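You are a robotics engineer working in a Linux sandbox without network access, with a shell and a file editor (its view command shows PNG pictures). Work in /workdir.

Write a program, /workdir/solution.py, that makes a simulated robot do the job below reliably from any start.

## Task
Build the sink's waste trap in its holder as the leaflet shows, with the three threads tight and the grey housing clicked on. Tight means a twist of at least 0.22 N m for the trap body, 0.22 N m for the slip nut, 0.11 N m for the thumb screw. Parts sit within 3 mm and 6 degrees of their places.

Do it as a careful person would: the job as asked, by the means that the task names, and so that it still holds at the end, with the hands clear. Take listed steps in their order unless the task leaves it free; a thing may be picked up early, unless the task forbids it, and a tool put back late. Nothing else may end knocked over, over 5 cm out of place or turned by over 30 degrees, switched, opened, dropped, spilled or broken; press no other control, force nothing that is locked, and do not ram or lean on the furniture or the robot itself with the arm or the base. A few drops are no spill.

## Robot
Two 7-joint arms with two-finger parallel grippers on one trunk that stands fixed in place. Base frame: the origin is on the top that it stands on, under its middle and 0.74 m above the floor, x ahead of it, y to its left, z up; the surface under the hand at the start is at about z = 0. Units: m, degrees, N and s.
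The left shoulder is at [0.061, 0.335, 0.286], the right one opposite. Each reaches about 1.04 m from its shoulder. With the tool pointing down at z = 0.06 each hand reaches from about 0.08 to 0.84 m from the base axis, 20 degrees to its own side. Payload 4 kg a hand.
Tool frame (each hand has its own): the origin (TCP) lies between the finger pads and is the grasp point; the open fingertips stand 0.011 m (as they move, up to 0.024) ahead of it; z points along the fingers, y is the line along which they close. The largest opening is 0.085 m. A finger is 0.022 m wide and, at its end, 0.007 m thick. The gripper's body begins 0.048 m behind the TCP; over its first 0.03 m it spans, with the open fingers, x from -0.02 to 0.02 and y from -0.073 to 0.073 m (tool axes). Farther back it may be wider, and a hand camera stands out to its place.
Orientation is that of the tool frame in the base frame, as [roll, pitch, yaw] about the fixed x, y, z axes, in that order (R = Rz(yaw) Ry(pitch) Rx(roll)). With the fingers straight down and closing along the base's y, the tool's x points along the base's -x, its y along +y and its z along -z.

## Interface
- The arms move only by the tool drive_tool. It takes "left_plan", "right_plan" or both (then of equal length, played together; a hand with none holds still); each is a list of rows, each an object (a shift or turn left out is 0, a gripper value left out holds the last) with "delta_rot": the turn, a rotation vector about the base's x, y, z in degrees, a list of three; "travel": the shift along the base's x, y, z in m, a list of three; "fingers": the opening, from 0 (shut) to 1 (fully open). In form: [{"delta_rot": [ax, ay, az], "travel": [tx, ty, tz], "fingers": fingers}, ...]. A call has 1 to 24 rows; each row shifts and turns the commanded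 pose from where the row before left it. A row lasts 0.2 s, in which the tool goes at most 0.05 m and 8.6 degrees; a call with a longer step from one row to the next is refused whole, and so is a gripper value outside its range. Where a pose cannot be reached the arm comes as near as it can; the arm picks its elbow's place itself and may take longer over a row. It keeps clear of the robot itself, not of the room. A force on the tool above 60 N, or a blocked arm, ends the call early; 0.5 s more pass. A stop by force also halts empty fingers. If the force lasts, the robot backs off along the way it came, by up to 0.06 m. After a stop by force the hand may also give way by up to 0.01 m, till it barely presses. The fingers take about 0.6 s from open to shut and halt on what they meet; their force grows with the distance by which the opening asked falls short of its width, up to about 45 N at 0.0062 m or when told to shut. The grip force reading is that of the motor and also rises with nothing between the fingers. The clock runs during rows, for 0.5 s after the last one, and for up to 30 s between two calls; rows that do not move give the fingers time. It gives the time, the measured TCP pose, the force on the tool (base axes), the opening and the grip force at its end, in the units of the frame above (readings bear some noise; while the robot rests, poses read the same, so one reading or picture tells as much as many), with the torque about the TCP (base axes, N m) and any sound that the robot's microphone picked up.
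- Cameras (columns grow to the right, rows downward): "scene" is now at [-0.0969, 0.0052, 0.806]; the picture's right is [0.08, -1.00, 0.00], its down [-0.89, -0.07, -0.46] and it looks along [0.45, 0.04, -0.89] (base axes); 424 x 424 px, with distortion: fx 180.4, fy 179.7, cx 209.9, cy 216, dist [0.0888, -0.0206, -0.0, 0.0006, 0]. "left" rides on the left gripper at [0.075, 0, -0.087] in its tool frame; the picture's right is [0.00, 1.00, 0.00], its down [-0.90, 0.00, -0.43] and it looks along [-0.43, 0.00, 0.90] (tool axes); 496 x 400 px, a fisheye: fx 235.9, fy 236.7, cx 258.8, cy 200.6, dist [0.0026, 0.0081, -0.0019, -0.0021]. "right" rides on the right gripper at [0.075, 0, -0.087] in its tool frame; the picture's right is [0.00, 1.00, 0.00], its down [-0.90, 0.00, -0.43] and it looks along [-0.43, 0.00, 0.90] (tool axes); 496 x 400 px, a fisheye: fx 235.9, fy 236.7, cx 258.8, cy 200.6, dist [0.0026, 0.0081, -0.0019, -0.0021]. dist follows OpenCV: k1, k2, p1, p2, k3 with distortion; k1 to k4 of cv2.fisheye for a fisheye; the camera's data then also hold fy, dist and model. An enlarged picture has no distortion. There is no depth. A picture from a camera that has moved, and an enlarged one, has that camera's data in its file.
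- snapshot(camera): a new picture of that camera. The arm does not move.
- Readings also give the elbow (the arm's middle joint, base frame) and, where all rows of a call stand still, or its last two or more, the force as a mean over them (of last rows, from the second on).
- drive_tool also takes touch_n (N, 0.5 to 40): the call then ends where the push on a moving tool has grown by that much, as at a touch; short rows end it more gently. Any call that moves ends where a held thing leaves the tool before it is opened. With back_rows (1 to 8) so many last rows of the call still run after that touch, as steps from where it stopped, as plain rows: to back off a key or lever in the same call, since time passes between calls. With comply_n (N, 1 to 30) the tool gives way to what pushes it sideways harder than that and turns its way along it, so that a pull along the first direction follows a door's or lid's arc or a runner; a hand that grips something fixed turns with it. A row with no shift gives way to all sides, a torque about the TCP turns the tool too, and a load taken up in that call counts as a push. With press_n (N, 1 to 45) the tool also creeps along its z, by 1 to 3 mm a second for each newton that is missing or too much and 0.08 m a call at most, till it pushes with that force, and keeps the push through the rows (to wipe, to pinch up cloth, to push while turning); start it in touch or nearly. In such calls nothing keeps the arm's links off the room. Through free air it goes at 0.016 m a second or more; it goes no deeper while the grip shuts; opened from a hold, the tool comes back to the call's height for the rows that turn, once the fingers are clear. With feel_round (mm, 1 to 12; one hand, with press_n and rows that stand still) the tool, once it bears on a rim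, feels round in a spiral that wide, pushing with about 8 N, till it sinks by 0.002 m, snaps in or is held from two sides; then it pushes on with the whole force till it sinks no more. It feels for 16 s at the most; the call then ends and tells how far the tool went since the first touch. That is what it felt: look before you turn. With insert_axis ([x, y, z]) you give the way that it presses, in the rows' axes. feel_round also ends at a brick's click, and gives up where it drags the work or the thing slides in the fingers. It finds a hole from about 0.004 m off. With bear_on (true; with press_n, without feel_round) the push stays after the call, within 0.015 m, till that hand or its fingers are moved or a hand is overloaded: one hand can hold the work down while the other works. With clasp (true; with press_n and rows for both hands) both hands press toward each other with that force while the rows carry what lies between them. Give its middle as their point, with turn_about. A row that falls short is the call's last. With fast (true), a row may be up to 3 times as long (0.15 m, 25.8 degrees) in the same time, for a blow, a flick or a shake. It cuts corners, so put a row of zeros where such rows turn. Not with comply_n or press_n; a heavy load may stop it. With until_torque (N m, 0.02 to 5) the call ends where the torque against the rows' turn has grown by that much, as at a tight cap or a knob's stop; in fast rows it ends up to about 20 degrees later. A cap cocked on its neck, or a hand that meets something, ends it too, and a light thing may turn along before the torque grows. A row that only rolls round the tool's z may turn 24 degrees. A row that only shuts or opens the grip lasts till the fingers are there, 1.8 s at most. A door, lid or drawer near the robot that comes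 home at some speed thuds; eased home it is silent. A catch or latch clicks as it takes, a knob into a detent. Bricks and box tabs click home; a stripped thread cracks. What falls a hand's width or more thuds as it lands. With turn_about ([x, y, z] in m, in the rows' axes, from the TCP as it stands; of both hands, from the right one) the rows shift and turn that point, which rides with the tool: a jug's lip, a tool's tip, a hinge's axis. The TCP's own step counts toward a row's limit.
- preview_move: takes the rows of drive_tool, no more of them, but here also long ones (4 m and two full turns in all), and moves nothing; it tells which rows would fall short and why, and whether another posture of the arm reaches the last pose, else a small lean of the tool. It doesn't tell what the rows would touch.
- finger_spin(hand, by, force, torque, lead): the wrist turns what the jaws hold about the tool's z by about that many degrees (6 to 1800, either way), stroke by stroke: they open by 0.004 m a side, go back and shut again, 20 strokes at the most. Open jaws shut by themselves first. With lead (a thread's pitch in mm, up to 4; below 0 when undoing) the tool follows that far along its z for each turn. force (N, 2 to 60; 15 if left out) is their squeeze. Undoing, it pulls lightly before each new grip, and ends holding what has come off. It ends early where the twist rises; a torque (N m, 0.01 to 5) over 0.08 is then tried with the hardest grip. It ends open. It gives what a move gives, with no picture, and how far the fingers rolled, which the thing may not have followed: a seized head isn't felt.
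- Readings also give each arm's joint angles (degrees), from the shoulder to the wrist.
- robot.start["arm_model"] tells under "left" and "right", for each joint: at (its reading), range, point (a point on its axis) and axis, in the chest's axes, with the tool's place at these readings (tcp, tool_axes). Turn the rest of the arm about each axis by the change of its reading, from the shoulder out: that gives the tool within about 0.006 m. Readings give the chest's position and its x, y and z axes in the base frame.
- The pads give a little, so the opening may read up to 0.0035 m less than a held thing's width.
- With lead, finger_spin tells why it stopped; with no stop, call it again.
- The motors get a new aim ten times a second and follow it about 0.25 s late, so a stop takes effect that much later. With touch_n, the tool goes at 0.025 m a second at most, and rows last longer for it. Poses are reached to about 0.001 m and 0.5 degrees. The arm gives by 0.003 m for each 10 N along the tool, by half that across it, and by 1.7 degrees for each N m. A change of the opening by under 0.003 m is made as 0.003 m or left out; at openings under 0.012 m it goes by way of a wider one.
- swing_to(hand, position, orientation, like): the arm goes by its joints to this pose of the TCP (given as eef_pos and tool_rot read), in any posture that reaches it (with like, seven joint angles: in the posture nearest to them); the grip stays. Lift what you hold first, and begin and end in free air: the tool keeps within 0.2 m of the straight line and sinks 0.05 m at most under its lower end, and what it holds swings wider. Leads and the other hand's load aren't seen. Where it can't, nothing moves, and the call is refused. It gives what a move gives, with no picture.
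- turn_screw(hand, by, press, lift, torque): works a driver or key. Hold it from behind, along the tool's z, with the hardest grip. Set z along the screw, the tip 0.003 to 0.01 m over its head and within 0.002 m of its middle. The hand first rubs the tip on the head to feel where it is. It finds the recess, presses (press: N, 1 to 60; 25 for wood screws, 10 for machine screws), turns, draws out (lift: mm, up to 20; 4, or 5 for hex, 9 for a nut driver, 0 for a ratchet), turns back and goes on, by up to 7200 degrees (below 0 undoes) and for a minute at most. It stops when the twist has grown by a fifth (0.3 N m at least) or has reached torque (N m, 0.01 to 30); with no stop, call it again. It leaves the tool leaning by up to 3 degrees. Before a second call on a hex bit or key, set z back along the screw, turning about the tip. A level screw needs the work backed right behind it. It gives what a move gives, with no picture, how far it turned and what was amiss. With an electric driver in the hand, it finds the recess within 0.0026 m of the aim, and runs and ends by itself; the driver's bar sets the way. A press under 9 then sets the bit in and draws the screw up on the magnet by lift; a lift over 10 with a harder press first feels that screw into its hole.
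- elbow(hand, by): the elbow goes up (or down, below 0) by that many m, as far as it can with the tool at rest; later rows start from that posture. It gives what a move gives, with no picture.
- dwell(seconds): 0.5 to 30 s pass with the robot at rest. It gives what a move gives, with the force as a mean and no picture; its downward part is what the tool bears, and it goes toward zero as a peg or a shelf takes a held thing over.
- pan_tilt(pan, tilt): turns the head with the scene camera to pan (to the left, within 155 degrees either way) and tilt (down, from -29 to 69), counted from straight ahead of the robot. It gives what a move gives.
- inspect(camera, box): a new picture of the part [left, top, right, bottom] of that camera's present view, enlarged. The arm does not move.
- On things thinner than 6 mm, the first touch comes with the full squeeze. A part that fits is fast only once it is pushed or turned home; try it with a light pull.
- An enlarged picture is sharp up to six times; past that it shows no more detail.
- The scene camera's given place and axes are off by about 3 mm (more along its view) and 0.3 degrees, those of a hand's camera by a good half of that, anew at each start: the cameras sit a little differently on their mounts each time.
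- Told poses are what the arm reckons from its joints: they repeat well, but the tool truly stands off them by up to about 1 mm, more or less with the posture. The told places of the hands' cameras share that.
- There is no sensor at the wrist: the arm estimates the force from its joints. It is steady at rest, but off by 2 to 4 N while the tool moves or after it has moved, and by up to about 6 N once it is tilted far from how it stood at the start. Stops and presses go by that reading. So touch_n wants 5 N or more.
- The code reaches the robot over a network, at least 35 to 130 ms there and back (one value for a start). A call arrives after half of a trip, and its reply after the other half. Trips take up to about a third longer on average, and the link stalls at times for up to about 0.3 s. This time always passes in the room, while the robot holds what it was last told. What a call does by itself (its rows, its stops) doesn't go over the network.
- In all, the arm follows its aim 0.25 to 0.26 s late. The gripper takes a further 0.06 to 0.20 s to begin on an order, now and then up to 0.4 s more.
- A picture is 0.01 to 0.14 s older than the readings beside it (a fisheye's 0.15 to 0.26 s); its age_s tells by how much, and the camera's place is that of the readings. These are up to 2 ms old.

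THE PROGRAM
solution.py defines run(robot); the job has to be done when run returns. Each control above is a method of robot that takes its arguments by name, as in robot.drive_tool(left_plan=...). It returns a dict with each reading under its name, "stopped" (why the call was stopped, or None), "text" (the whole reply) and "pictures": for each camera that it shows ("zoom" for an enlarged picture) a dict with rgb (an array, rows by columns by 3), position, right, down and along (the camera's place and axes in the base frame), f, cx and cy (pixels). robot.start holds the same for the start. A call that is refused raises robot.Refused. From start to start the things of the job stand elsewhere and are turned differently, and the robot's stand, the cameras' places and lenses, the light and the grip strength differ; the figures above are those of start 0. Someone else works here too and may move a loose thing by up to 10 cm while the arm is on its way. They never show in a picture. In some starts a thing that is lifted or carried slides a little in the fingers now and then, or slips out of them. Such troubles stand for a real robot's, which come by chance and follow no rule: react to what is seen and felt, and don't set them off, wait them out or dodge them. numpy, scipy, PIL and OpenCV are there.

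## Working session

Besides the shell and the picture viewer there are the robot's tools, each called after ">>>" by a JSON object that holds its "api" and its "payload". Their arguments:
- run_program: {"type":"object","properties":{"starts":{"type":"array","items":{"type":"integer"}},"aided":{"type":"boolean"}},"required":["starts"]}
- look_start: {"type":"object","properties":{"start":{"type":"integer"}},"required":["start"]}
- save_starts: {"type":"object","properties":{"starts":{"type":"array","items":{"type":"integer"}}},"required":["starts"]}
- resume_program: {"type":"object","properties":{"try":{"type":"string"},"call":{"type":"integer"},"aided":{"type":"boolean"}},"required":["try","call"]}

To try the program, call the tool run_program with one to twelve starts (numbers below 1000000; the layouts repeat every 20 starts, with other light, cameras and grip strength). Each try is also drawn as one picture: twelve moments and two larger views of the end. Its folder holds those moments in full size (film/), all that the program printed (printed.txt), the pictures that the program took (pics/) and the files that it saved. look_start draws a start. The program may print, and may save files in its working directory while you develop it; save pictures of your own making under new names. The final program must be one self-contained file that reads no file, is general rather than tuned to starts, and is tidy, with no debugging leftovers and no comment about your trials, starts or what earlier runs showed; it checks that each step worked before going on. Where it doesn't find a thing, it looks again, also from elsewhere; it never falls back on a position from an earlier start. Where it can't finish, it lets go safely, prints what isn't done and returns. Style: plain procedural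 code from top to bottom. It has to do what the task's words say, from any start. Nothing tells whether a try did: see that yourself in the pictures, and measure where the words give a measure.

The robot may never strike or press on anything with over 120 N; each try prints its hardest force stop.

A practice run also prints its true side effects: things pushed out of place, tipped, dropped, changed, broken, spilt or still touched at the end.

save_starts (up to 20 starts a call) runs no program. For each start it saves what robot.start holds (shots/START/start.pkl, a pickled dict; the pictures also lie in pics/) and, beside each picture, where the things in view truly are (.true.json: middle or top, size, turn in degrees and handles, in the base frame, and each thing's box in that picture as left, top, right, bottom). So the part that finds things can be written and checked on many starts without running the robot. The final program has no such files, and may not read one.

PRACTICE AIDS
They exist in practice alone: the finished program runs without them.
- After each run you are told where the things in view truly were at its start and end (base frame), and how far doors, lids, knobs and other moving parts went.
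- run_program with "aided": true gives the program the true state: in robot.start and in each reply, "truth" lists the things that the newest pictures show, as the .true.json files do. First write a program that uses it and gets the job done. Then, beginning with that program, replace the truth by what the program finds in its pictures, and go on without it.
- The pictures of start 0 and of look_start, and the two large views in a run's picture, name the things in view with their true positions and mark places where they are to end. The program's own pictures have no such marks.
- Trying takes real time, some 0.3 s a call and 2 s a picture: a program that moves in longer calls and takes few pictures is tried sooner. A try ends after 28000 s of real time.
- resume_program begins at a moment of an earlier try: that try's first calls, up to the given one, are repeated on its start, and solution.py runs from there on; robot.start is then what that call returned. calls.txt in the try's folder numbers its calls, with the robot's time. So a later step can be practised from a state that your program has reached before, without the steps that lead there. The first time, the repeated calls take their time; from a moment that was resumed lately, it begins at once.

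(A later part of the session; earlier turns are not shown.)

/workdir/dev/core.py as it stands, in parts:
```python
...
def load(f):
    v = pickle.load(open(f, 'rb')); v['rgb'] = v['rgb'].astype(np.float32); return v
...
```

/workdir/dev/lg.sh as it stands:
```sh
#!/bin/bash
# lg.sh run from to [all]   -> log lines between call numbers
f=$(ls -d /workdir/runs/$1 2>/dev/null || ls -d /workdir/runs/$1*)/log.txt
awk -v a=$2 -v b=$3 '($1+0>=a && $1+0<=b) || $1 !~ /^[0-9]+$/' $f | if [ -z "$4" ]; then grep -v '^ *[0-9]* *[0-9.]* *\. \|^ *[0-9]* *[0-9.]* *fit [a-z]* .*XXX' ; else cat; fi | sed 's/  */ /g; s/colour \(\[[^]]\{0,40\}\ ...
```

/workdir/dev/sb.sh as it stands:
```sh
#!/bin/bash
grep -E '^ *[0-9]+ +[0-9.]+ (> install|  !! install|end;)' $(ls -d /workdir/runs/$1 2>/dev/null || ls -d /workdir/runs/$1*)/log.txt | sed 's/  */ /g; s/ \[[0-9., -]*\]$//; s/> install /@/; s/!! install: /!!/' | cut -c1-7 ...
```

>>> {"api": "run_program", "payload": {"starts": [12,13,14,15,16,17], "aided": true}}

```text
start 12: the program ran to its end; ended at 1765 s after 613 calls; force stops 0; side effects: none; picture: runs/046_start12/film.png
truly, at the start (base frame, m): trap cup middle [0.098, -0.016, 0.031], turned 39.0 degrees; cup seal middle [0.281, 0.237, 0.011], turned -96.0 degrees; dip tube middle [0.236, 0.031, 0.03], turned -9.0 degrees; inlet pipe middle [0.45, 0.303, 0.048], turned 161.0 degrees; pipe washer middle [0.366, 0.228, 0.012], turned -96.0 degrees; waste gasket middle [0.45, 0.218, 0.011], turned -96.0 degrees; waste strainer middle [0.41, 0.508, 0.006], turned 164.0 degrees; trap body middle [0.352, -0.074, 0.025], turned 27.0 degrees; slip nut middle [0.194, 0.15, 0.012], turned -84.0 degrees; waste housing middle [0.274, 0.111, 0.023],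 turned 21.0 degrees; thumb screw middle [0.33, 0.307, 0.01], turned 93.0 degrees; trap leaflet middle [0.608, 0.163, 0.133], turned -89.0 degrees; screw block middle [0.288, 0.415, 0.011], turned -90.0 degrees; seal rest middle [0.366, 0.228, 0.005], turned -96.0 degrees; bamboo tray middle [0.308, 0.9, 0.018], turned -90.0 degrees; soap grate middle [0.378, -0.205, 0.007], turned -86.0 degrees
truly, at the end (base frame, m): trap cup middle [0.18, 0.009, 0.031], turned 39.0 degrees; cup seal middle [0.281, 0.237, 0.011], turned -96.0 degrees; dip tube middle [0.236, 0.031, 0.03], turned -9.0 degrees; inlet pipe middle [0.45, 0.303, 0.048], turned 161.0 degrees; pipe washer middle [0.366, 0.228, 0.012], turned -96.0 degrees; waste gasket middle [0.45, 0.218, 0.011], turned -96.0 degrees; waste strainer middle [0.41, 0.508, 0.006], turned 164.0 degrees; trap body middle [0.352, -0.074, 0.025], turned 27.0 degrees; slip nut middle [0.194, 0.15, 0.012], turned -84.0 degrees; waste housing middle [0.274, 0.111, 0.023], turned 21.0 degrees; thumb screw middle [0.33, 0.307, 0.01], turned 93.0 degrees; long pump tube middle [0.408, -0.814, 0.07], turned -90.0 degrees; short pump tube middle [0.408, -0.866, 0.085], turned -90.0 degrees; tall flask middle [0.438, -0.685, 0.055], turned -90.0 degrees; bamboo tray middle [0.308, 0.9, 0.018], turned -90.0 degrees; pump block middle [0.408, -0.84, 0.047], turned -90.0 degrees
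Setback: the cup is not where it was seen.
Setback: the cup is nowhere to be seen.
Setback: the cup is nowhere to be seen.
Setback: the cup is nowhere to be seen.
Setback: the cup is nowhere to be seen.
Setback: the cup is nowhere to be seen.
Setback: the cup is nowhere to be seen.
Setback: the cup is nowhere to be seen.
Not done: cup, seal, tube, body, pipe, washer, nut, housing, gasket, strainer, screw.

start 13: the program ran to its end; ended at 1456 s after 587 calls; force stops 0; side effects: none; picture: runs/046_start13/film.png
truly, at the start (base frame, m): trap cup middle [0.255, -0.2, 0.031], turned -12.0 degrees; cup seal middle [0.273, 0.098, 0.011], turned -83.0 degrees; dip tube middle [0.342, -0.261, 0.03], turned 4.0 degrees; inlet pipe middle [0.466, 0.256, 0.048], turned 33.0 degrees; pipe washer middle [0.358, 0.108, 0.012], turned -83.0 degrees; waste gasket middle [0.442, 0.118, 0.011], turned -83.0 degrees; waste strainer middle [0.185, 0.021, 0.006], turned 0.0 degrees; trap body middle [0.482, -0.011, 0.025], turned -84.0 degrees; slip nut middle [0.177, 0.323, 0.012], turned 40.0 degrees; waste housing middle [0.383, 0.271, 0.023], turned -66.0 degrees; thumb screw middle [0.275, 0.009, 0.01], turned -38.0 degrees; trap leaflet middle [0.622, 0.01, 0.133], turned -90.0 degrees; soap grate middle [0.378, -0.355, 0.007], turned -86.0 degrees; seal rest middle [0.358, 0.108, 0.005], turned -83.0 degrees; black pump head middle [0.264, -0.36, 0.009], turned -90.0 degrees; short flask middle [0.438, -0.435, 0.04], turned -90.0 degrees
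truly, at the end (base frame, m): trap cup middle [0.348, -0.05, 0.043], turned -33.0 degrees; cup seal middle [0.348, -0.05, 0.059], turned -84.0 degrees; dip tube middle [0.348, -0.05, 0.067], turned 5.0 degrees; inlet pipe middle [0.348, -0.05, 0.145], turned 26.0 degrees; pipe washer middle [0.348, -0.051, 0.146], turned -77.0 degrees; waste gasket middle [0.349, -0.05, 0.219], turned -88.0 degrees; waste strainer middle [0.349, -0.05, 0.218], turned -3.0 degrees; trap body middle [0.347, -0.067, 0.102], turned -92.0 degrees; slip nut middle [0.348, -0.05, 0.141], turned 14.0 degrees; waste housing middle [0.349, -0.05, 0.198], turned -67.0 degrees; thumb screw middle [0.349, -0.051, 0.22], turned 169.0 degrees; bamboo tray middle [0.308, 0.75, 0.018], turned -90.0 degrees; stone stand middle [0.323, -0.632, 0.011], turned -90.0 degrees; black collar middle [0.258, -0.435, 0.013], turned -90.0 degrees; tall flask middle [0.438, -0.835, 0.055], turned -90.0 degrees; bristle head middle [0.443, -0.735, 0.023], turned -90.0 degrees
Setback: the cup is not where it was seen.
Setback: the washer sits too high.
The trap is built, tight and clicked on.

start 14: the program ran to its end; ended at 662 s after 305 calls; force stops 0; side effects: none; picture: runs/046_start14/film.png
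truly, at the start (base frame, m): trap cup middle [0.297, -0.119, 0.031], turned -131.0 degrees; cup seal middle [0.265, 0.048, 0.011], turned -84.0 degrees; dip tube middle [0.191, -0.272, 0.03], turned 127.0 degrees; inlet pipe middle [0.43, -0.022, 0.048], turned -20.0 degrees; pipe washer middle [0.349, 0.057, 0.012], turned -84.0 degrees; waste gasket middle [0.434, 0.065, 0.011], turned -84.0 degrees; waste strainer middle [0.144, 0.141, 0.006], turned 94.0 degrees; trap body middle [0.421, -0.177, 0.025], turned 80.0 degrees; slip nut middle [0.384, 0.27, 0.012], turned -42.0 degrees; waste housing middle [0.499, 0.245, 0.023], turned -17.0 degrees; thumb screw middle [0.203, 0.289, 0.01], turned -17.0 degrees; trap leaflet middle [0.608, -0.027, 0.133], turned -91.0 degrees; screw block middle [0.288, 0.265, 0.011], turned -90.0 degrees; seal rest middle [0.349, 0.057, 0.005], turned -84.0 degrees; soap grate middle [0.378, -0.355, 0.007], turned -86.0 degrees; black pump head middle [0.265, -0.36, 0.009], turned -90.0 degrees
truly, at the end (base frame, m): trap cup middle [0.348, -0.05, 0.043], turned -149.0 degrees; cup seal middle [0.348, -0.05, 0.059], turned -82.0 degrees; dip tube middle [0.189, -0.049, 0.03], turned 135.0 degrees; inlet pipe middle [0.43, -0.022, 0.048], turned -20.0 degrees; pipe washer middle [0.35, 0.057, 0.012], turned -84.0 degrees; waste gasket middle [0.434, 0.065, 0.011], turned -84.0 degrees; waste strainer middle [0.144, 0.141, 0.006], turned 94.0 degrees; trap body middle [0.421, -0.177, 0.025], turned 80.0 degrees; slip nut middle [0.384, 0.27, 0.012], turned -42.0 degrees; waste housing middle [0.499, 0.245, 0.023], turned -17.0 degrees; thumb screw middle [0.203, 0.289, 0.01], turned -17.0 degrees; bamboo tray middle [0.308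, 0.75, 0.018], turned -90.0 degrees; stone stand middle [0.323, -0.632, 0.011], turned -90.0 degrees; black collar middle [0.258, -0.435, 0.013], turned -90.0 degrees; tall flask middle [0.438, -0.835, 0.055], turned -90.0 degrees; bristle head middle [0.443, -0.735, 0.023], turned -90.0 degrees
Setback: the arm was stopped: stopped (left hand): the held thing left the tool; the commanded pose is now the measured one.
Setback: the tube is not where it was seen.
Setback: the tube does not go in.
Setback: the tube does not go in.
Setback: the tube does not go in.
Setback: the tube does not go in.
Setback: the tube does not go in.
Setback: the tube does not go in.
Not done: tube, body, pipe, washer, nut, housing, gasket, strainer, screw.

start 15: the program ran to its end; ended at 1424 s after 560 calls; force stops 0; side effects: none; picture: runs/046_start15/film.png
truly, at the start (base frame, m): trap cup middle [0.176, 0.105, 0.031], turned -19.0 degrees; cup seal middle [0.301, 0.094, 0.011], turned -76.0 degrees; dip tube middle [0.418, -0.135, 0.03], turned -159.0 degrees; inlet pipe middle [0.471, 0.225, 0.048], turned -109.0 degrees; pipe washer middle [0.384, 0.114, 0.012], turned -76.0 degrees; waste gasket middle [0.466, 0.134, 0.011], turned -76.0 degrees; waste strainer middle [0.243, -0.01, 0.006], turned -3.0 degrees; trap body middle [0.26, -0.204, 0.025], turned 31.0 degrees; slip nut middle [0.09, 0.091, 0.012], turned -84.0 degrees; waste housing middle [0.456, 0.375, 0.023], turned 78.0 degrees; thumb screw middle [0.442, 0.037, 0.01], turned -132.0 degrees; trap leaflet middle [0.623, 0.008, 0.133], turned -91.0 degrees; soap grate middle [0.378, -0.355, 0.007], turned -86.0 degrees; seal rest middle [0.384, 0.114, 0.005], turned -76.0 degrees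; screw block middle [0.288, 0.265, 0.011], turned -90.0 degrees; short flask middle [0.438, -0.435, 0.04], turned -90.0 degrees
truly, at the end (base frame, m): trap cup middle [0.349, -0.05, 0.043], turned -30.0 degrees; inlet pipe middle [0.349, -0.051, 0.145], turned -106.0 degrees; pipe washer middle [0.349, -0.05, 0.146], turned -79.0 degrees; waste gasket middle [0.349, -0.051, 0.219], turned -74.0 degrees; waste strainer middle [0.349, -0.051, 0.218], turned -2.0 degrees; trap body middle [0.349, -0.067, 0.102], turned -88.0 degrees; slip nut middle [0.349, -0.05, 0.141], turned -106.0 degrees; waste housing middle [0.349, -0.051, 0.198], turned 73.0 degrees; thumb screw middle [0.349, -0.051, 0.22], turned -76.0 degrees; bamboo tray middle [0.308, 0.75, 0.018], turned -90.0 degrees; stone stand middle [0.323, -0.632, 0.011], turned -90.0 degrees; black collar middle [0.258, -0.435, 0.013], turned -90.0 degrees; tall flask middle [0.438, -0.835, 0.055], turned -90.0 degrees; bristle head middle [0.443, -0.735, 0.023], turned -90.0 degrees; long pump tube middle [0.408, -0.964, 0.07], turned -90.0 degrees; neck seal middle [0.343, -0.445, 0.005], turned -90.0 degrees
Setback: the arm was stopped: stopped (right hand): the held thing left the tool; the commanded pose is now the measured one.
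The trap is built, tight and clicked on.

start 16: the program ran to its end; ended at 1591 s after 649 calls; force stops 0; side effects: none; picture: runs/046_start16/film.png
truly, at the start (base frame, m): trap cup middle [0.161, -0.209, 0.031], turned 56.0 degrees; cup seal middle [0.243, -0.027, 0.011], turned -86.0 degrees; dip tube middle [0.263, -0.312, 0.03], turned -175.0 degrees; inlet pipe middle [0.358, 0.107, 0.048], turned -133.0 degrees; pipe washer middle [0.328, -0.022, 0.012], turned -86.0 degrees; waste gasket middle [0.413, -0.016, 0.011], turned -86.0 degrees; waste strainer middle [0.411, 0.256, 0.006], turned -52.0 degrees; trap body middle [0.41, -0.349, 0.025], turned -105.0 degrees; slip nut middle [0.239, -0.121, 0.012], turned 5.0 degrees; waste housing middle [0.129, 0.156, 0.023], turned 8.0 degrees; thumb screw middle [0.307, 0.041, 0.01], turned 107.0 degrees; trap leaflet middle [0.625, -0.011, 0.133], turned -90.0 degrees; soap grate middle [0.378, -0.455, 0.007], turned -86.0 degrees; short flask middle [0.438, -0.535, 0.04], turned -90.0 degrees; black pump head middle [0.265, -0.46, 0.009], turned -90.0 degrees; seal rest middle [0.328, -0.022, 0.005], turned -86.0 degrees
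truly, at the end (base frame, m): trap cup middle [0.348, -0.15, 0.043], turned 88.0 degrees; cup seal middle [0.348, -0.15, 0.059], turned -85.0 degrees; dip tube middle [0.349, -0.15, 0.067], turned -176.0 degrees; inlet pipe middle [0.349, -0.15, 0.145], turned -136.0 degrees; pipe washer middle [0.348, -0.15, 0.146], turned -105.0 degrees; waste gasket middle [0.349, -0.149, 0.219], turned -89.0 degrees; waste strainer middle [0.349, -0.15, 0.218], turned -56.0 degrees; trap body middle [0.348, -0.166, 0.102], turned -92.0 degrees; slip nut middle [0.348, -0.15, 0.141], turned -20.0 degrees; waste housing middle [0.349, -0.15, 0.198], turned 4.0 degrees; thumb screw middle [0.349, -0.15, 0.22], turned 155.0 degrees; bamboo tray middle [0.308, 0.65, 0.018], turned -90.0 degrees; stone stand middle [0.323, -0.732, 0.011], turned -90.0 degrees; black collar middle [0.258, -0.535, 0.013], turned -90.0 degrees; neck seal middle [0.343, -0.545, 0.005], turned -90.0 degrees; black pump head middle [0.265, -0.46, 0.009], turned -90.0 degrees
Setback: the cup is not where it was seen.
Setback: the washer cannot be made out in the fingers.
Setback: the washer cannot be made out in the fingers.
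Setback: the washer cannot be made out in the fingers.
Setback: the washer sits too high.
The trap is built, tight and clicked on.

start 17: the program ran to its end; ended at 1414 s after 537 calls; force stops 0; side effects: none; picture: runs/046_start17/film.png
truly, at the start (base frame, m): trap cup middle [0.232, -0.178, 0.031], turned 161.0 degrees; cup seal middle [0.278, -0.015, 0.011], turned -90.0 degrees; dip tube middle [0.454, -0.158, 0.03], turned 89.0 degrees; inlet pipe middle [0.469, -0.101, 0.048], turned 180.0 degrees; pipe washer middle [0.363, -0.015, 0.012], turned -90.0 degrees; waste gasket middle [0.448, -0.015, 0.011], turned -90.0 degrees; waste strainer middle [0.142, 0.013, 0.006], turned -177.0 degrees; trap body middle [0.454, -0.333, 0.025], turned 32.0 degrees; slip nut middle [0.407, 0.066, 0.012], turned 98.0 degrees; waste housing middle [0.457, 0.212, 0.023], turned -11.0 degrees; thumb screw middle [0.364, 0.165, 0.01], turned -166.0 degrees; seal rest middle [0.363, -0.015, 0.005], turned -90.0 degrees; trap leaflet middle [0.622, -0.09, 0.133], turned -90.0 degrees; soap grate middle [0.378, -0.455, 0.007], turned -86.0 degrees; screw block middle [0.288, 0.165, 0.011], turned -90.0 degrees; short flask middle [0.438, -0.535, 0.04], turned -90.0 degrees
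truly, at the end (base frame, m): trap cup middle [0.348, -0.15, 0.043], turned -152.0 degrees; cup seal middle [0.349, -0.149, 0.059], turned -89.0 degrees; dip tube middle [0.349, -0.15, 0.067], turned 86.0 degrees; inlet pipe middle [0.348, -0.15, 0.145], turned 179.0 degrees; pipe washer middle [0.348, -0.15, 0.146], turned -94.0 degrees; waste gasket middle [0.347, -0.15, 0.219], turned -85.0 degrees; waste strainer middle [0.348, -0.15, 0.218], turned -178.0 degrees; trap body middle [0.347, -0.167, 0.102], turned -93.0 degrees; slip nut middle [0.348, -0.15, 0.141], turned 71.0 degrees; waste housing middle [0.348, -0.15, 0.198], turned -10.0 degrees; thumb screw middle [0.348, -0.15, 0.22], turned -163.0 degrees; bamboo tray middle [0.308, 0.65, 0.018], turned -90.0 degrees; stone stand middle [0.323, -0.732, 0.011], turned -90.0 degrees; black collar middle [0.258, -0.535, 0.013], turned -90.0 degrees; neck seal middle [0.343, -0.545, 0.005], turned -90.0 degrees; black pump head middle [0.265, -0.46, 0.009], turned -90.0 degrees
The trap is built, tight and clicked on.
```

```bash
cd /workdir/dev; for s in 12 13 14 15 16 17; do echo -n "$s: "; ./sb.sh 046_start$s; done; W=170 ./lg.sh 046_start12 54 140 | grep -v '< look' | head -30;  W=170 ./lg.sh 046_start14 110 215 | grep -v '< look\|> look_at\|line_up\|let_go\|!! install'| head -60
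```

```text
12: 69@cup;77 !!the cup is not where it was seen;79@cup;155 !!the cup is nowhere to be seen;155@cup;231 !!the cup is nowhere to be seen;231@cup;307 !!the cup is nowhere to be seen;307@cup;383 !!the cup is nowhere to be seen;383@cup;459 !!the cup is nowhere to be seen;459@cup;535 !!the cup is nowhere to be seen;535@cup;611 !!the cup is nowhere to be seen;613 end; real 974 cpu 419;
13: 55@cup;63 !!the cup is not where it was seen;65@cup;104@seal;134@tube;164@body;240@pipe;267@washer;297 !!the washer sits too high;299@washer;334@nut;384@housing;425@gasket;459@strainer;487@screw;587 end; real 963 cpu 98;
14: 60@cup;87@seal;112@tube;123 !!the arm was stopped: stopped (left hand): the held thing;125@tube;139 !!the tube is not where it was seen;141@tube;212 !!the tube does not go in;214@tube;226 !!the tube does not go in;228@tube;243 !!the tube does not go in;245@tube;260 !!the tube does not go in;262@tube;277 !!the tube does not go in;279@tube;291 !!the tube does not go in;305 end; real 398 cpu 57;
15: 55@cup;83@seal;114@tube;139@body;209@pipe;236@washer;268@nut;285 !!the arm was stopped: stopped (right hand): the held thing;287@nut;353@housing;391@gasket;419@strainer;446@screw;559 end; real 952 cpu 87;
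16: 64@cup;73 !!the cup is not where it was seen;75@cup;126@seal;158@tube;181@body;259@pipe;285@washer;313 !!the washer cannot be made out in the fingers;315@washer;318 !!the washer cannot be made out in the fingers;318@washer;321 !!the washer cannot be made out in the fingers;321@washer;333 !!the washer sits too high;335@washer;360@nut;412@housing;453@gasket;486@strainer;517@screw;648 end; real 964 cpu 97;
17: 56@cup;94@seal;122@tube;153@body;220@pipe;248@washer;280@nut;332@housing;367@gasket;400@strainer;429@screw;537 end; real 928 cpu 82;
 54 143.9 fit holder q=0.88 [345.8 97.9 -1.2] tilt 0.0 yaw 60 
 59 158.2 fit holder q=0.90 [349.1 104.3 -1.2] tilt 0.0 yaw 60 
 62 162.0 fit holder q=0.89 [350.4 103.1 -1.0] tilt 0.0 yaw 60 
 66 177.2 fit holder q=0.90 [344.1 102.8 -0.8] tilt 0.0 yaw 60 
 69 180.9 fit holder q=0.90 [344.2 101.0 -1.1] tilt 0.0 yaw 60 
 69 180.9 < calibrate [347.5 101.2 0.0] tilt 0.0 yaw 60 mounts [0.8 -0.1 2.3][-0.04 -0. -0.01] [-1.6 -1.9 -2.2][ 0.07 -0.1 -0.01] 
 69 180.9 > install cup
 69 180.9 > pick_up cup left lean 15 w 56.5 room 21.2
 76 202.0 > look_at left cup
 77 202.0 fit cup q=0.13 [76.6 -7.5 0.0] tilt 0.0 yaw 0 | TRUE [180.0 9.0 31.0] tilt 0 yaw 39.0 z [0.0 62.0] err [-103.4 -16.5 0.0]
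 77 202.0 !! look_at: the cup is not where it was seen 
 77 202.0 !! pick_up: the cup is not where it was seen 
 77 202.0 !! install: the cup is not where it was seen 
 77 202.0 > withdraw 
 79 206.0 > install cup
 79 206.0 > look_where_left cup
 79 206.0 > look_down 
 86 222.8 found housing [180.5 10.5 0.0] tilt 0.0 yaw 0
 86 222.8 missing ['cup']
 86 222.8 > survey 
 98 232.8 missing ['cup']
 98 232.8 > look_down 
 102 246.8 missing ['cup']
 102 246.8 > look_down 
 107 263.1 missing ['cup']
 107 263.1 > look_down 
 111 269.8 missing ['cup']
 111 269.8 > look_down 
 117 289.9 missing ['cup']
 117 289.9 > look_down 
 111 226.7 > look_in_trap left seal
 112 226.7 fit seal q=0.84 [349.5 -50.8 57.3] tilt 7.5 yaw -0 | TRUE [348.0 -50.0 59.0] tilt 0 yaw -86.0 z [57.0 61.0] err [1.4 -1.0 0.3]
 112 226.7 > install tube
 112 226.7 > pick_up tube left lean 15 w 32.0 room 25.0
 116 234.1 fit tube q=0.84 [191.9 -273.0 0.0] tilt 0.0 yaw 0 | TRUE [191.0 -272.0 30.0] tilt 0 yaw 127.0 z [0.0 60.0] err [0.9 -1.0 0.0]
 122 244.8 > set_in tube left lean 15 w 32.0 room 25.0
 123 246.4 !! set_in: the arm was stopped: stopped (left hand): the held thing left the tool; the commanded pose is now the measured one 
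 123 246.4 > withdraw 
 125 250.4 > install tube
 125 250.4 > look_where_left tube
 125 250.4 > look_down 
 132 268.2 found tube [248.7 -228.8 15.9] tilt 90.0 yaw -66
 132 268.2 missing []
 135 274.3 fit tube q=0.54 [248.4 -228.0 15.9] tilt 90.0 yaw -65 | TRUE [260.0 -255.0 18.0] tilt 87 yaw -159.0 z [-18.0 54.0] err [1.1 -0.2 -2.0]
 135 274.3 > regrip tube
 135 274.3 > pick_up tube right lean 55 w 32.0 room 17.2
 139 285.7 fit tube q=0.46 [245.8 -222.9 15.9] tilt 90.0 yaw -65 | TRUE [260.0 -255.0 18.0] tilt 87 yaw -159.0 z [-18.0 54.0] err [-1.6 4.9 -2.0]
 139 285.7 !! look_at: the tube is not where it was seen 
 139 285.7 !! pick_up: the tube is not where it was seen 
 139 285.7 !! regrip: the tube is not where it was seen 
 139 285.7 > withdraw 
 141 290.1 > install tube
 141 290.1 > look_where_left tube
 141 290.1 > look_down 
 145 300.3 missing ['tube']
 145 300.3 > survey 
 156 311.1 found tube [263.3 -287.0 15.9] tilt 90.0 yaw 108
 156 311.1 missing []
 159 325.5 fit tube q=0.54 [273.7 -281.6 15.9] tilt 90.0 yaw 115 | TRUE [260.0 -255.0 18.0] tilt 87 yaw -159.0 z [-18.0 54.0] err [1.0 0.5 -2.0]
 159 325.5 > regrip tube
 159 325.5 > pick_up tube right lean 45 w 32.0 room 18.1
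 163 335.2 fit tube q=0.54 [274.7 -283.6 15.9] tilt 90.0 yaw 116 | TRUE [260.0 -255.0 18.0] tilt 87 yaw -159.0 z [-18.0 54.0] err [1.7 -1.6 -2.0]
 171 348.6 > put_down right
 175 359.6 held tube q=0.83 [193.4 -192.8 41.7] tilt 3.2 yaw 150 moved [3.6 -2.2 1.6] | TRUE [192.0 -191.0 71.0] tilt 177 yaw -75.0 z [39.0 103.0] err [0.2 -0.7 0.7]
 184 374.1 fit tube q=0.80 [190.3 -190.1 0.0] tilt 0.0 yaw 150 
 184 374.1 > pick_up tube left lean 0 w 32.0 room 25.0
 192 395.0 fit tube q=0.74 [190.2 -191.1 0.0] tilt 0.0 yaw 150 
 201 409.9 > set_in tube left lean 0 w 32.0 room 25.0
 204 413.1 held tube q=0.75 [348.5 -51.5 99.5] tilt 0.3 yaw 150 moved [-0.3 -0.8 -0.1] | TRUE [348.0 -50.0 130.0] tilt 180 yaw -75.0 z [99.0 160.0] err [0.6 -1.3 -0.5]
 208 417.1 held tube q=0.74 [348.8 -49.8 85.8] tilt 0.4 yaw 150 moved [-0.1 -0.1 0.3] | TRUE [348.0 -49.0 116.0] tilt 180 yaw -75.0 z [86.0 146.0] err [0.6 -0.9 -0.2]
 209 419.4 > lower tube left lean 0 w 32.0 room 25.0 
 210 423.2 < lower 55.2 
 211 440.4 > lower tube left lean 0 w 32.0 room 25.0 
 212 441.7 < lower 55.1 
 212 441.7 !! set_in: the tube does not go in 
 212 441.7 > withdraw 
 214 444.8 > install tube
 214 444.8 > set_in tube left lean 0 w 32.0 room 25.0
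```

```bash
cd /workdir/dev; R=/workdir/runs/046_start14; python - <<'E'
import pickle,cv2,numpy as np
R='/workdir/runs/046_start14/'
ims=[cv2.imdecode(pickle.load(open(R+f+'.pkl','rb'))['png'],1) for f in ('v0135_tube','v0139_tube','v0163_tube','v0116_tube','v0175_held_tube','v0184_tube')]
ims=[cv2.resize(i,(430,430)) for i in ims]
cv2.imwrite('/tmp/m.png',np.vstack([np.hstack(ims[:3]),np.hstack(ims[3:])]))
E
W=170 ./lg.sh 046_start12 0 30 | grep 'found\|missing'; grep -h -A0 "dip tube" /workdir/shots/3/pics/000_scene.true.json | head -2; python -c "
import json;d=json.load(open('/workdir/shots/3/pics/000_scene.true.json'));print([t for t in (d if isinstance(d,list) else d['things']) if 'tube' in t['name'] or 'pipe' in t['name']])"
```

```text
 14 18.1 found block [288.5 416.9 0.0] tilt 0.0 yaw 0
 14 18.1 found nut [194.4 153.6 0.0] tilt 0.0 yaw 0
 14 18.1 found gasket [449.9 220.9 9.0] tilt 0.0 yaw 0
 14 18.1 found holder [347.4 102.9 0.0] tilt 0.0 yaw 57
 14 18.1 found washer [365.9 230.1 9.0] tilt 0.0 yaw 0
 14 18.1 found seal [281.1 239.4 9.0] tilt 0.0 yaw 0
 14 18.1 found body [316.9 -40.7 28.3] tilt 90.0 yaw 28
 14 18.1 found strainer [409.9 510.3 0.0] tilt 0.0 yaw 0
 14 18.1 found pipe [449.9 305.5 0.0] tilt 0.0 yaw 0
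 14 18.1 found screw [328.5 329.4 10.1] tilt 90.0 yaw -86
 14 18.1 found tube [236.0 34.8 0.0] tilt 0.0 yaw 0
 14 18.1 missing ['cup', 'housing']
 18 57.0 missing ['cup', 'housing']
 23 73.4 found cup [97.1 -15.2 0.0] tilt 0.0 yaw 0
 23 73.4 missing ['housing']
{"time_s": 0.0, "things": [{"name": "trap cup", "centre": [0.237, -0.078, 0.031], "size": [0.056, 0.056, 0.062], "yaw": 62.0, "tilt": 0, "foot_top_z": [0.0, 0.062], "box": [233, 226, 248, 242]}, {"name": "cup seal", "centre": [0.225, 0.107, 0.011], "size": [0.056, 0.056, 0.004], "yaw": -90.0, "tilt": 0, "foot_top_z": [0.009, 0.013], "box": [190, 227, 203, 239]}, {"name": "dip tube", "centre": [0.222, -0.235, 0.03], "size": [0.048, 0.048, 0.06], "yaw": -8.0, "tilt": 0, "foot_top_z": [0.0, 0.06], "box": [273, 236, 286, 249]}, {"name": "inlet pipe", "centre": [0.119, 0.221, 0.048], "size": [0.031, 0.031, 0.096], "yaw": -156.0, "tilt": 0, "foot_top_z": [0.0, 0.096], "box": [156, 242, 170, 258]}, {"name": "pipe washer", "centre": [0.31, 0.107, 0.012], "size": [0.039, 0.039, 0.006], "yaw": -90.0, "tilt": 0, "foot_top_z": [0.009, 0.015], "box": [195, 211, 204, 220]}, {"name": "waste gasket", "centre": [0.395, 0.108, 0.011], "size": [0.057, 0.057, 0.004], "yaw": -90.0, "tilt": 0, "foot_top_z": [0.009, 0.014], "box": [196, 194, 208, 205]}, {"name": "waste strainer", "centre": [0.195, 0.321, 0.006], "size": [0.058, 0.058, 0.012], "yaw": -61.0, "tilt": 0, "foot_top_z": [0.0, 0.012], "box": [139, 227, 153, 240]}, {"name": "trap body", "centre": [0.349, -0.217, 0.025], "size": [0.089, 0.056, 0.082], "yaw": -106.0, "tilt": 90, "foot_top_z": [-0.012, 0.062], "box": [263, 202, 285, 224]}, {"name": "slip nut", "centre": [0.597, 0.273, 0.012], "size": [0.049, 0.049, 0.024], "yaw": -34.0, "tilt": 0, "foot_top_z": [0.0, 0.024], "box":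 [172, 158, 182, 169]}, {"name": "waste housing", "centre": [0.404, 0.262, 0.023], "size": [0.057, 0.057, 0.046], "yaw": -142.0, "tilt": 0, "foot_top_z": [0.0, 0.046], "box": [163, 186, 176, 199]}, {"name": "thumb screw", "centre": [0.386, 0.023, 0.01], "size": [0.02, 0.02, 0.041], "yaw": -122.0, "tilt": 90, "foot_top_z": [0.0, 0.02], "box": [215, 200, 224, 206]}, {"name": "trap leaflet", "centre": [0.595, 0.004, 0.133], "size": [0.42, 0.193, 0.265], "yaw": -90.0, "tilt": 0, "foot_top_z": [0.0, 0.265], "box": [184, 110, 282, 190]}, {"name": "screw block", "centre": [0.288, 0.265, 0.011], "size": [0.036, 0.036, 0.022], "yaw": -90.0, "tilt": 0, "foot_top_z": [0.0, 0.022], "box": [159, 211, 170, 221]}, {"name": "seal rest", "centre": [0.31, 0.107, 0.005], "size": [0.022, 0.235, 0.009], "yaw": -90.0, "tilt": 0, "foot_top_z": [0.0, 0.009], "box": [193, 194, 205, 241]}, {"name": "soap grate", "centre": [0.378, -0.355, 0.007], "size": [0.042, 0.064, 0.014], "yaw": -86.0, "tilt": 0, "foot_top_z": [0.0, 0.014], "box": [298, 208, 311, 222]}, {"name": "short flask", "centre": [0.438, -0.435, 0.04], "size": [0.052, 0.052, 0.08], "yaw": -90.0, "tilt": 0, "foot_top_z": [0.0, 0.08], "box": [315, 194, 335, 211]}]}
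[{'name': 'dip tube', 'centre': [0.222, -0.235, 0.03], 'size': [0.048, 0.048, 0.06], 'yaw': -8.0, 'tilt': 0, 'foot_top_z': [0.0, 0.06], 'box': [273, 236, 286, 249]}, {'name': 'inlet pipe', 'centre': [0.119, 0.221, 0.048], 'size': [0.031, 0.031, 0.096], 'yaw': -156.0, 'tilt': 0, 'foot_top_z': [0.0, 0.096], 'box': [156, 242, 170, 258]}, {'name': 'pipe washer', 'centre': [0.31, 0.107, 0.012], 'size': [0.039, 0.039, 0.006], 'yaw': -90.0, 'tilt': 0, 'foot_top_z': [0.009, 0.015], 'box': [195, 211, 204, 220]}]
```

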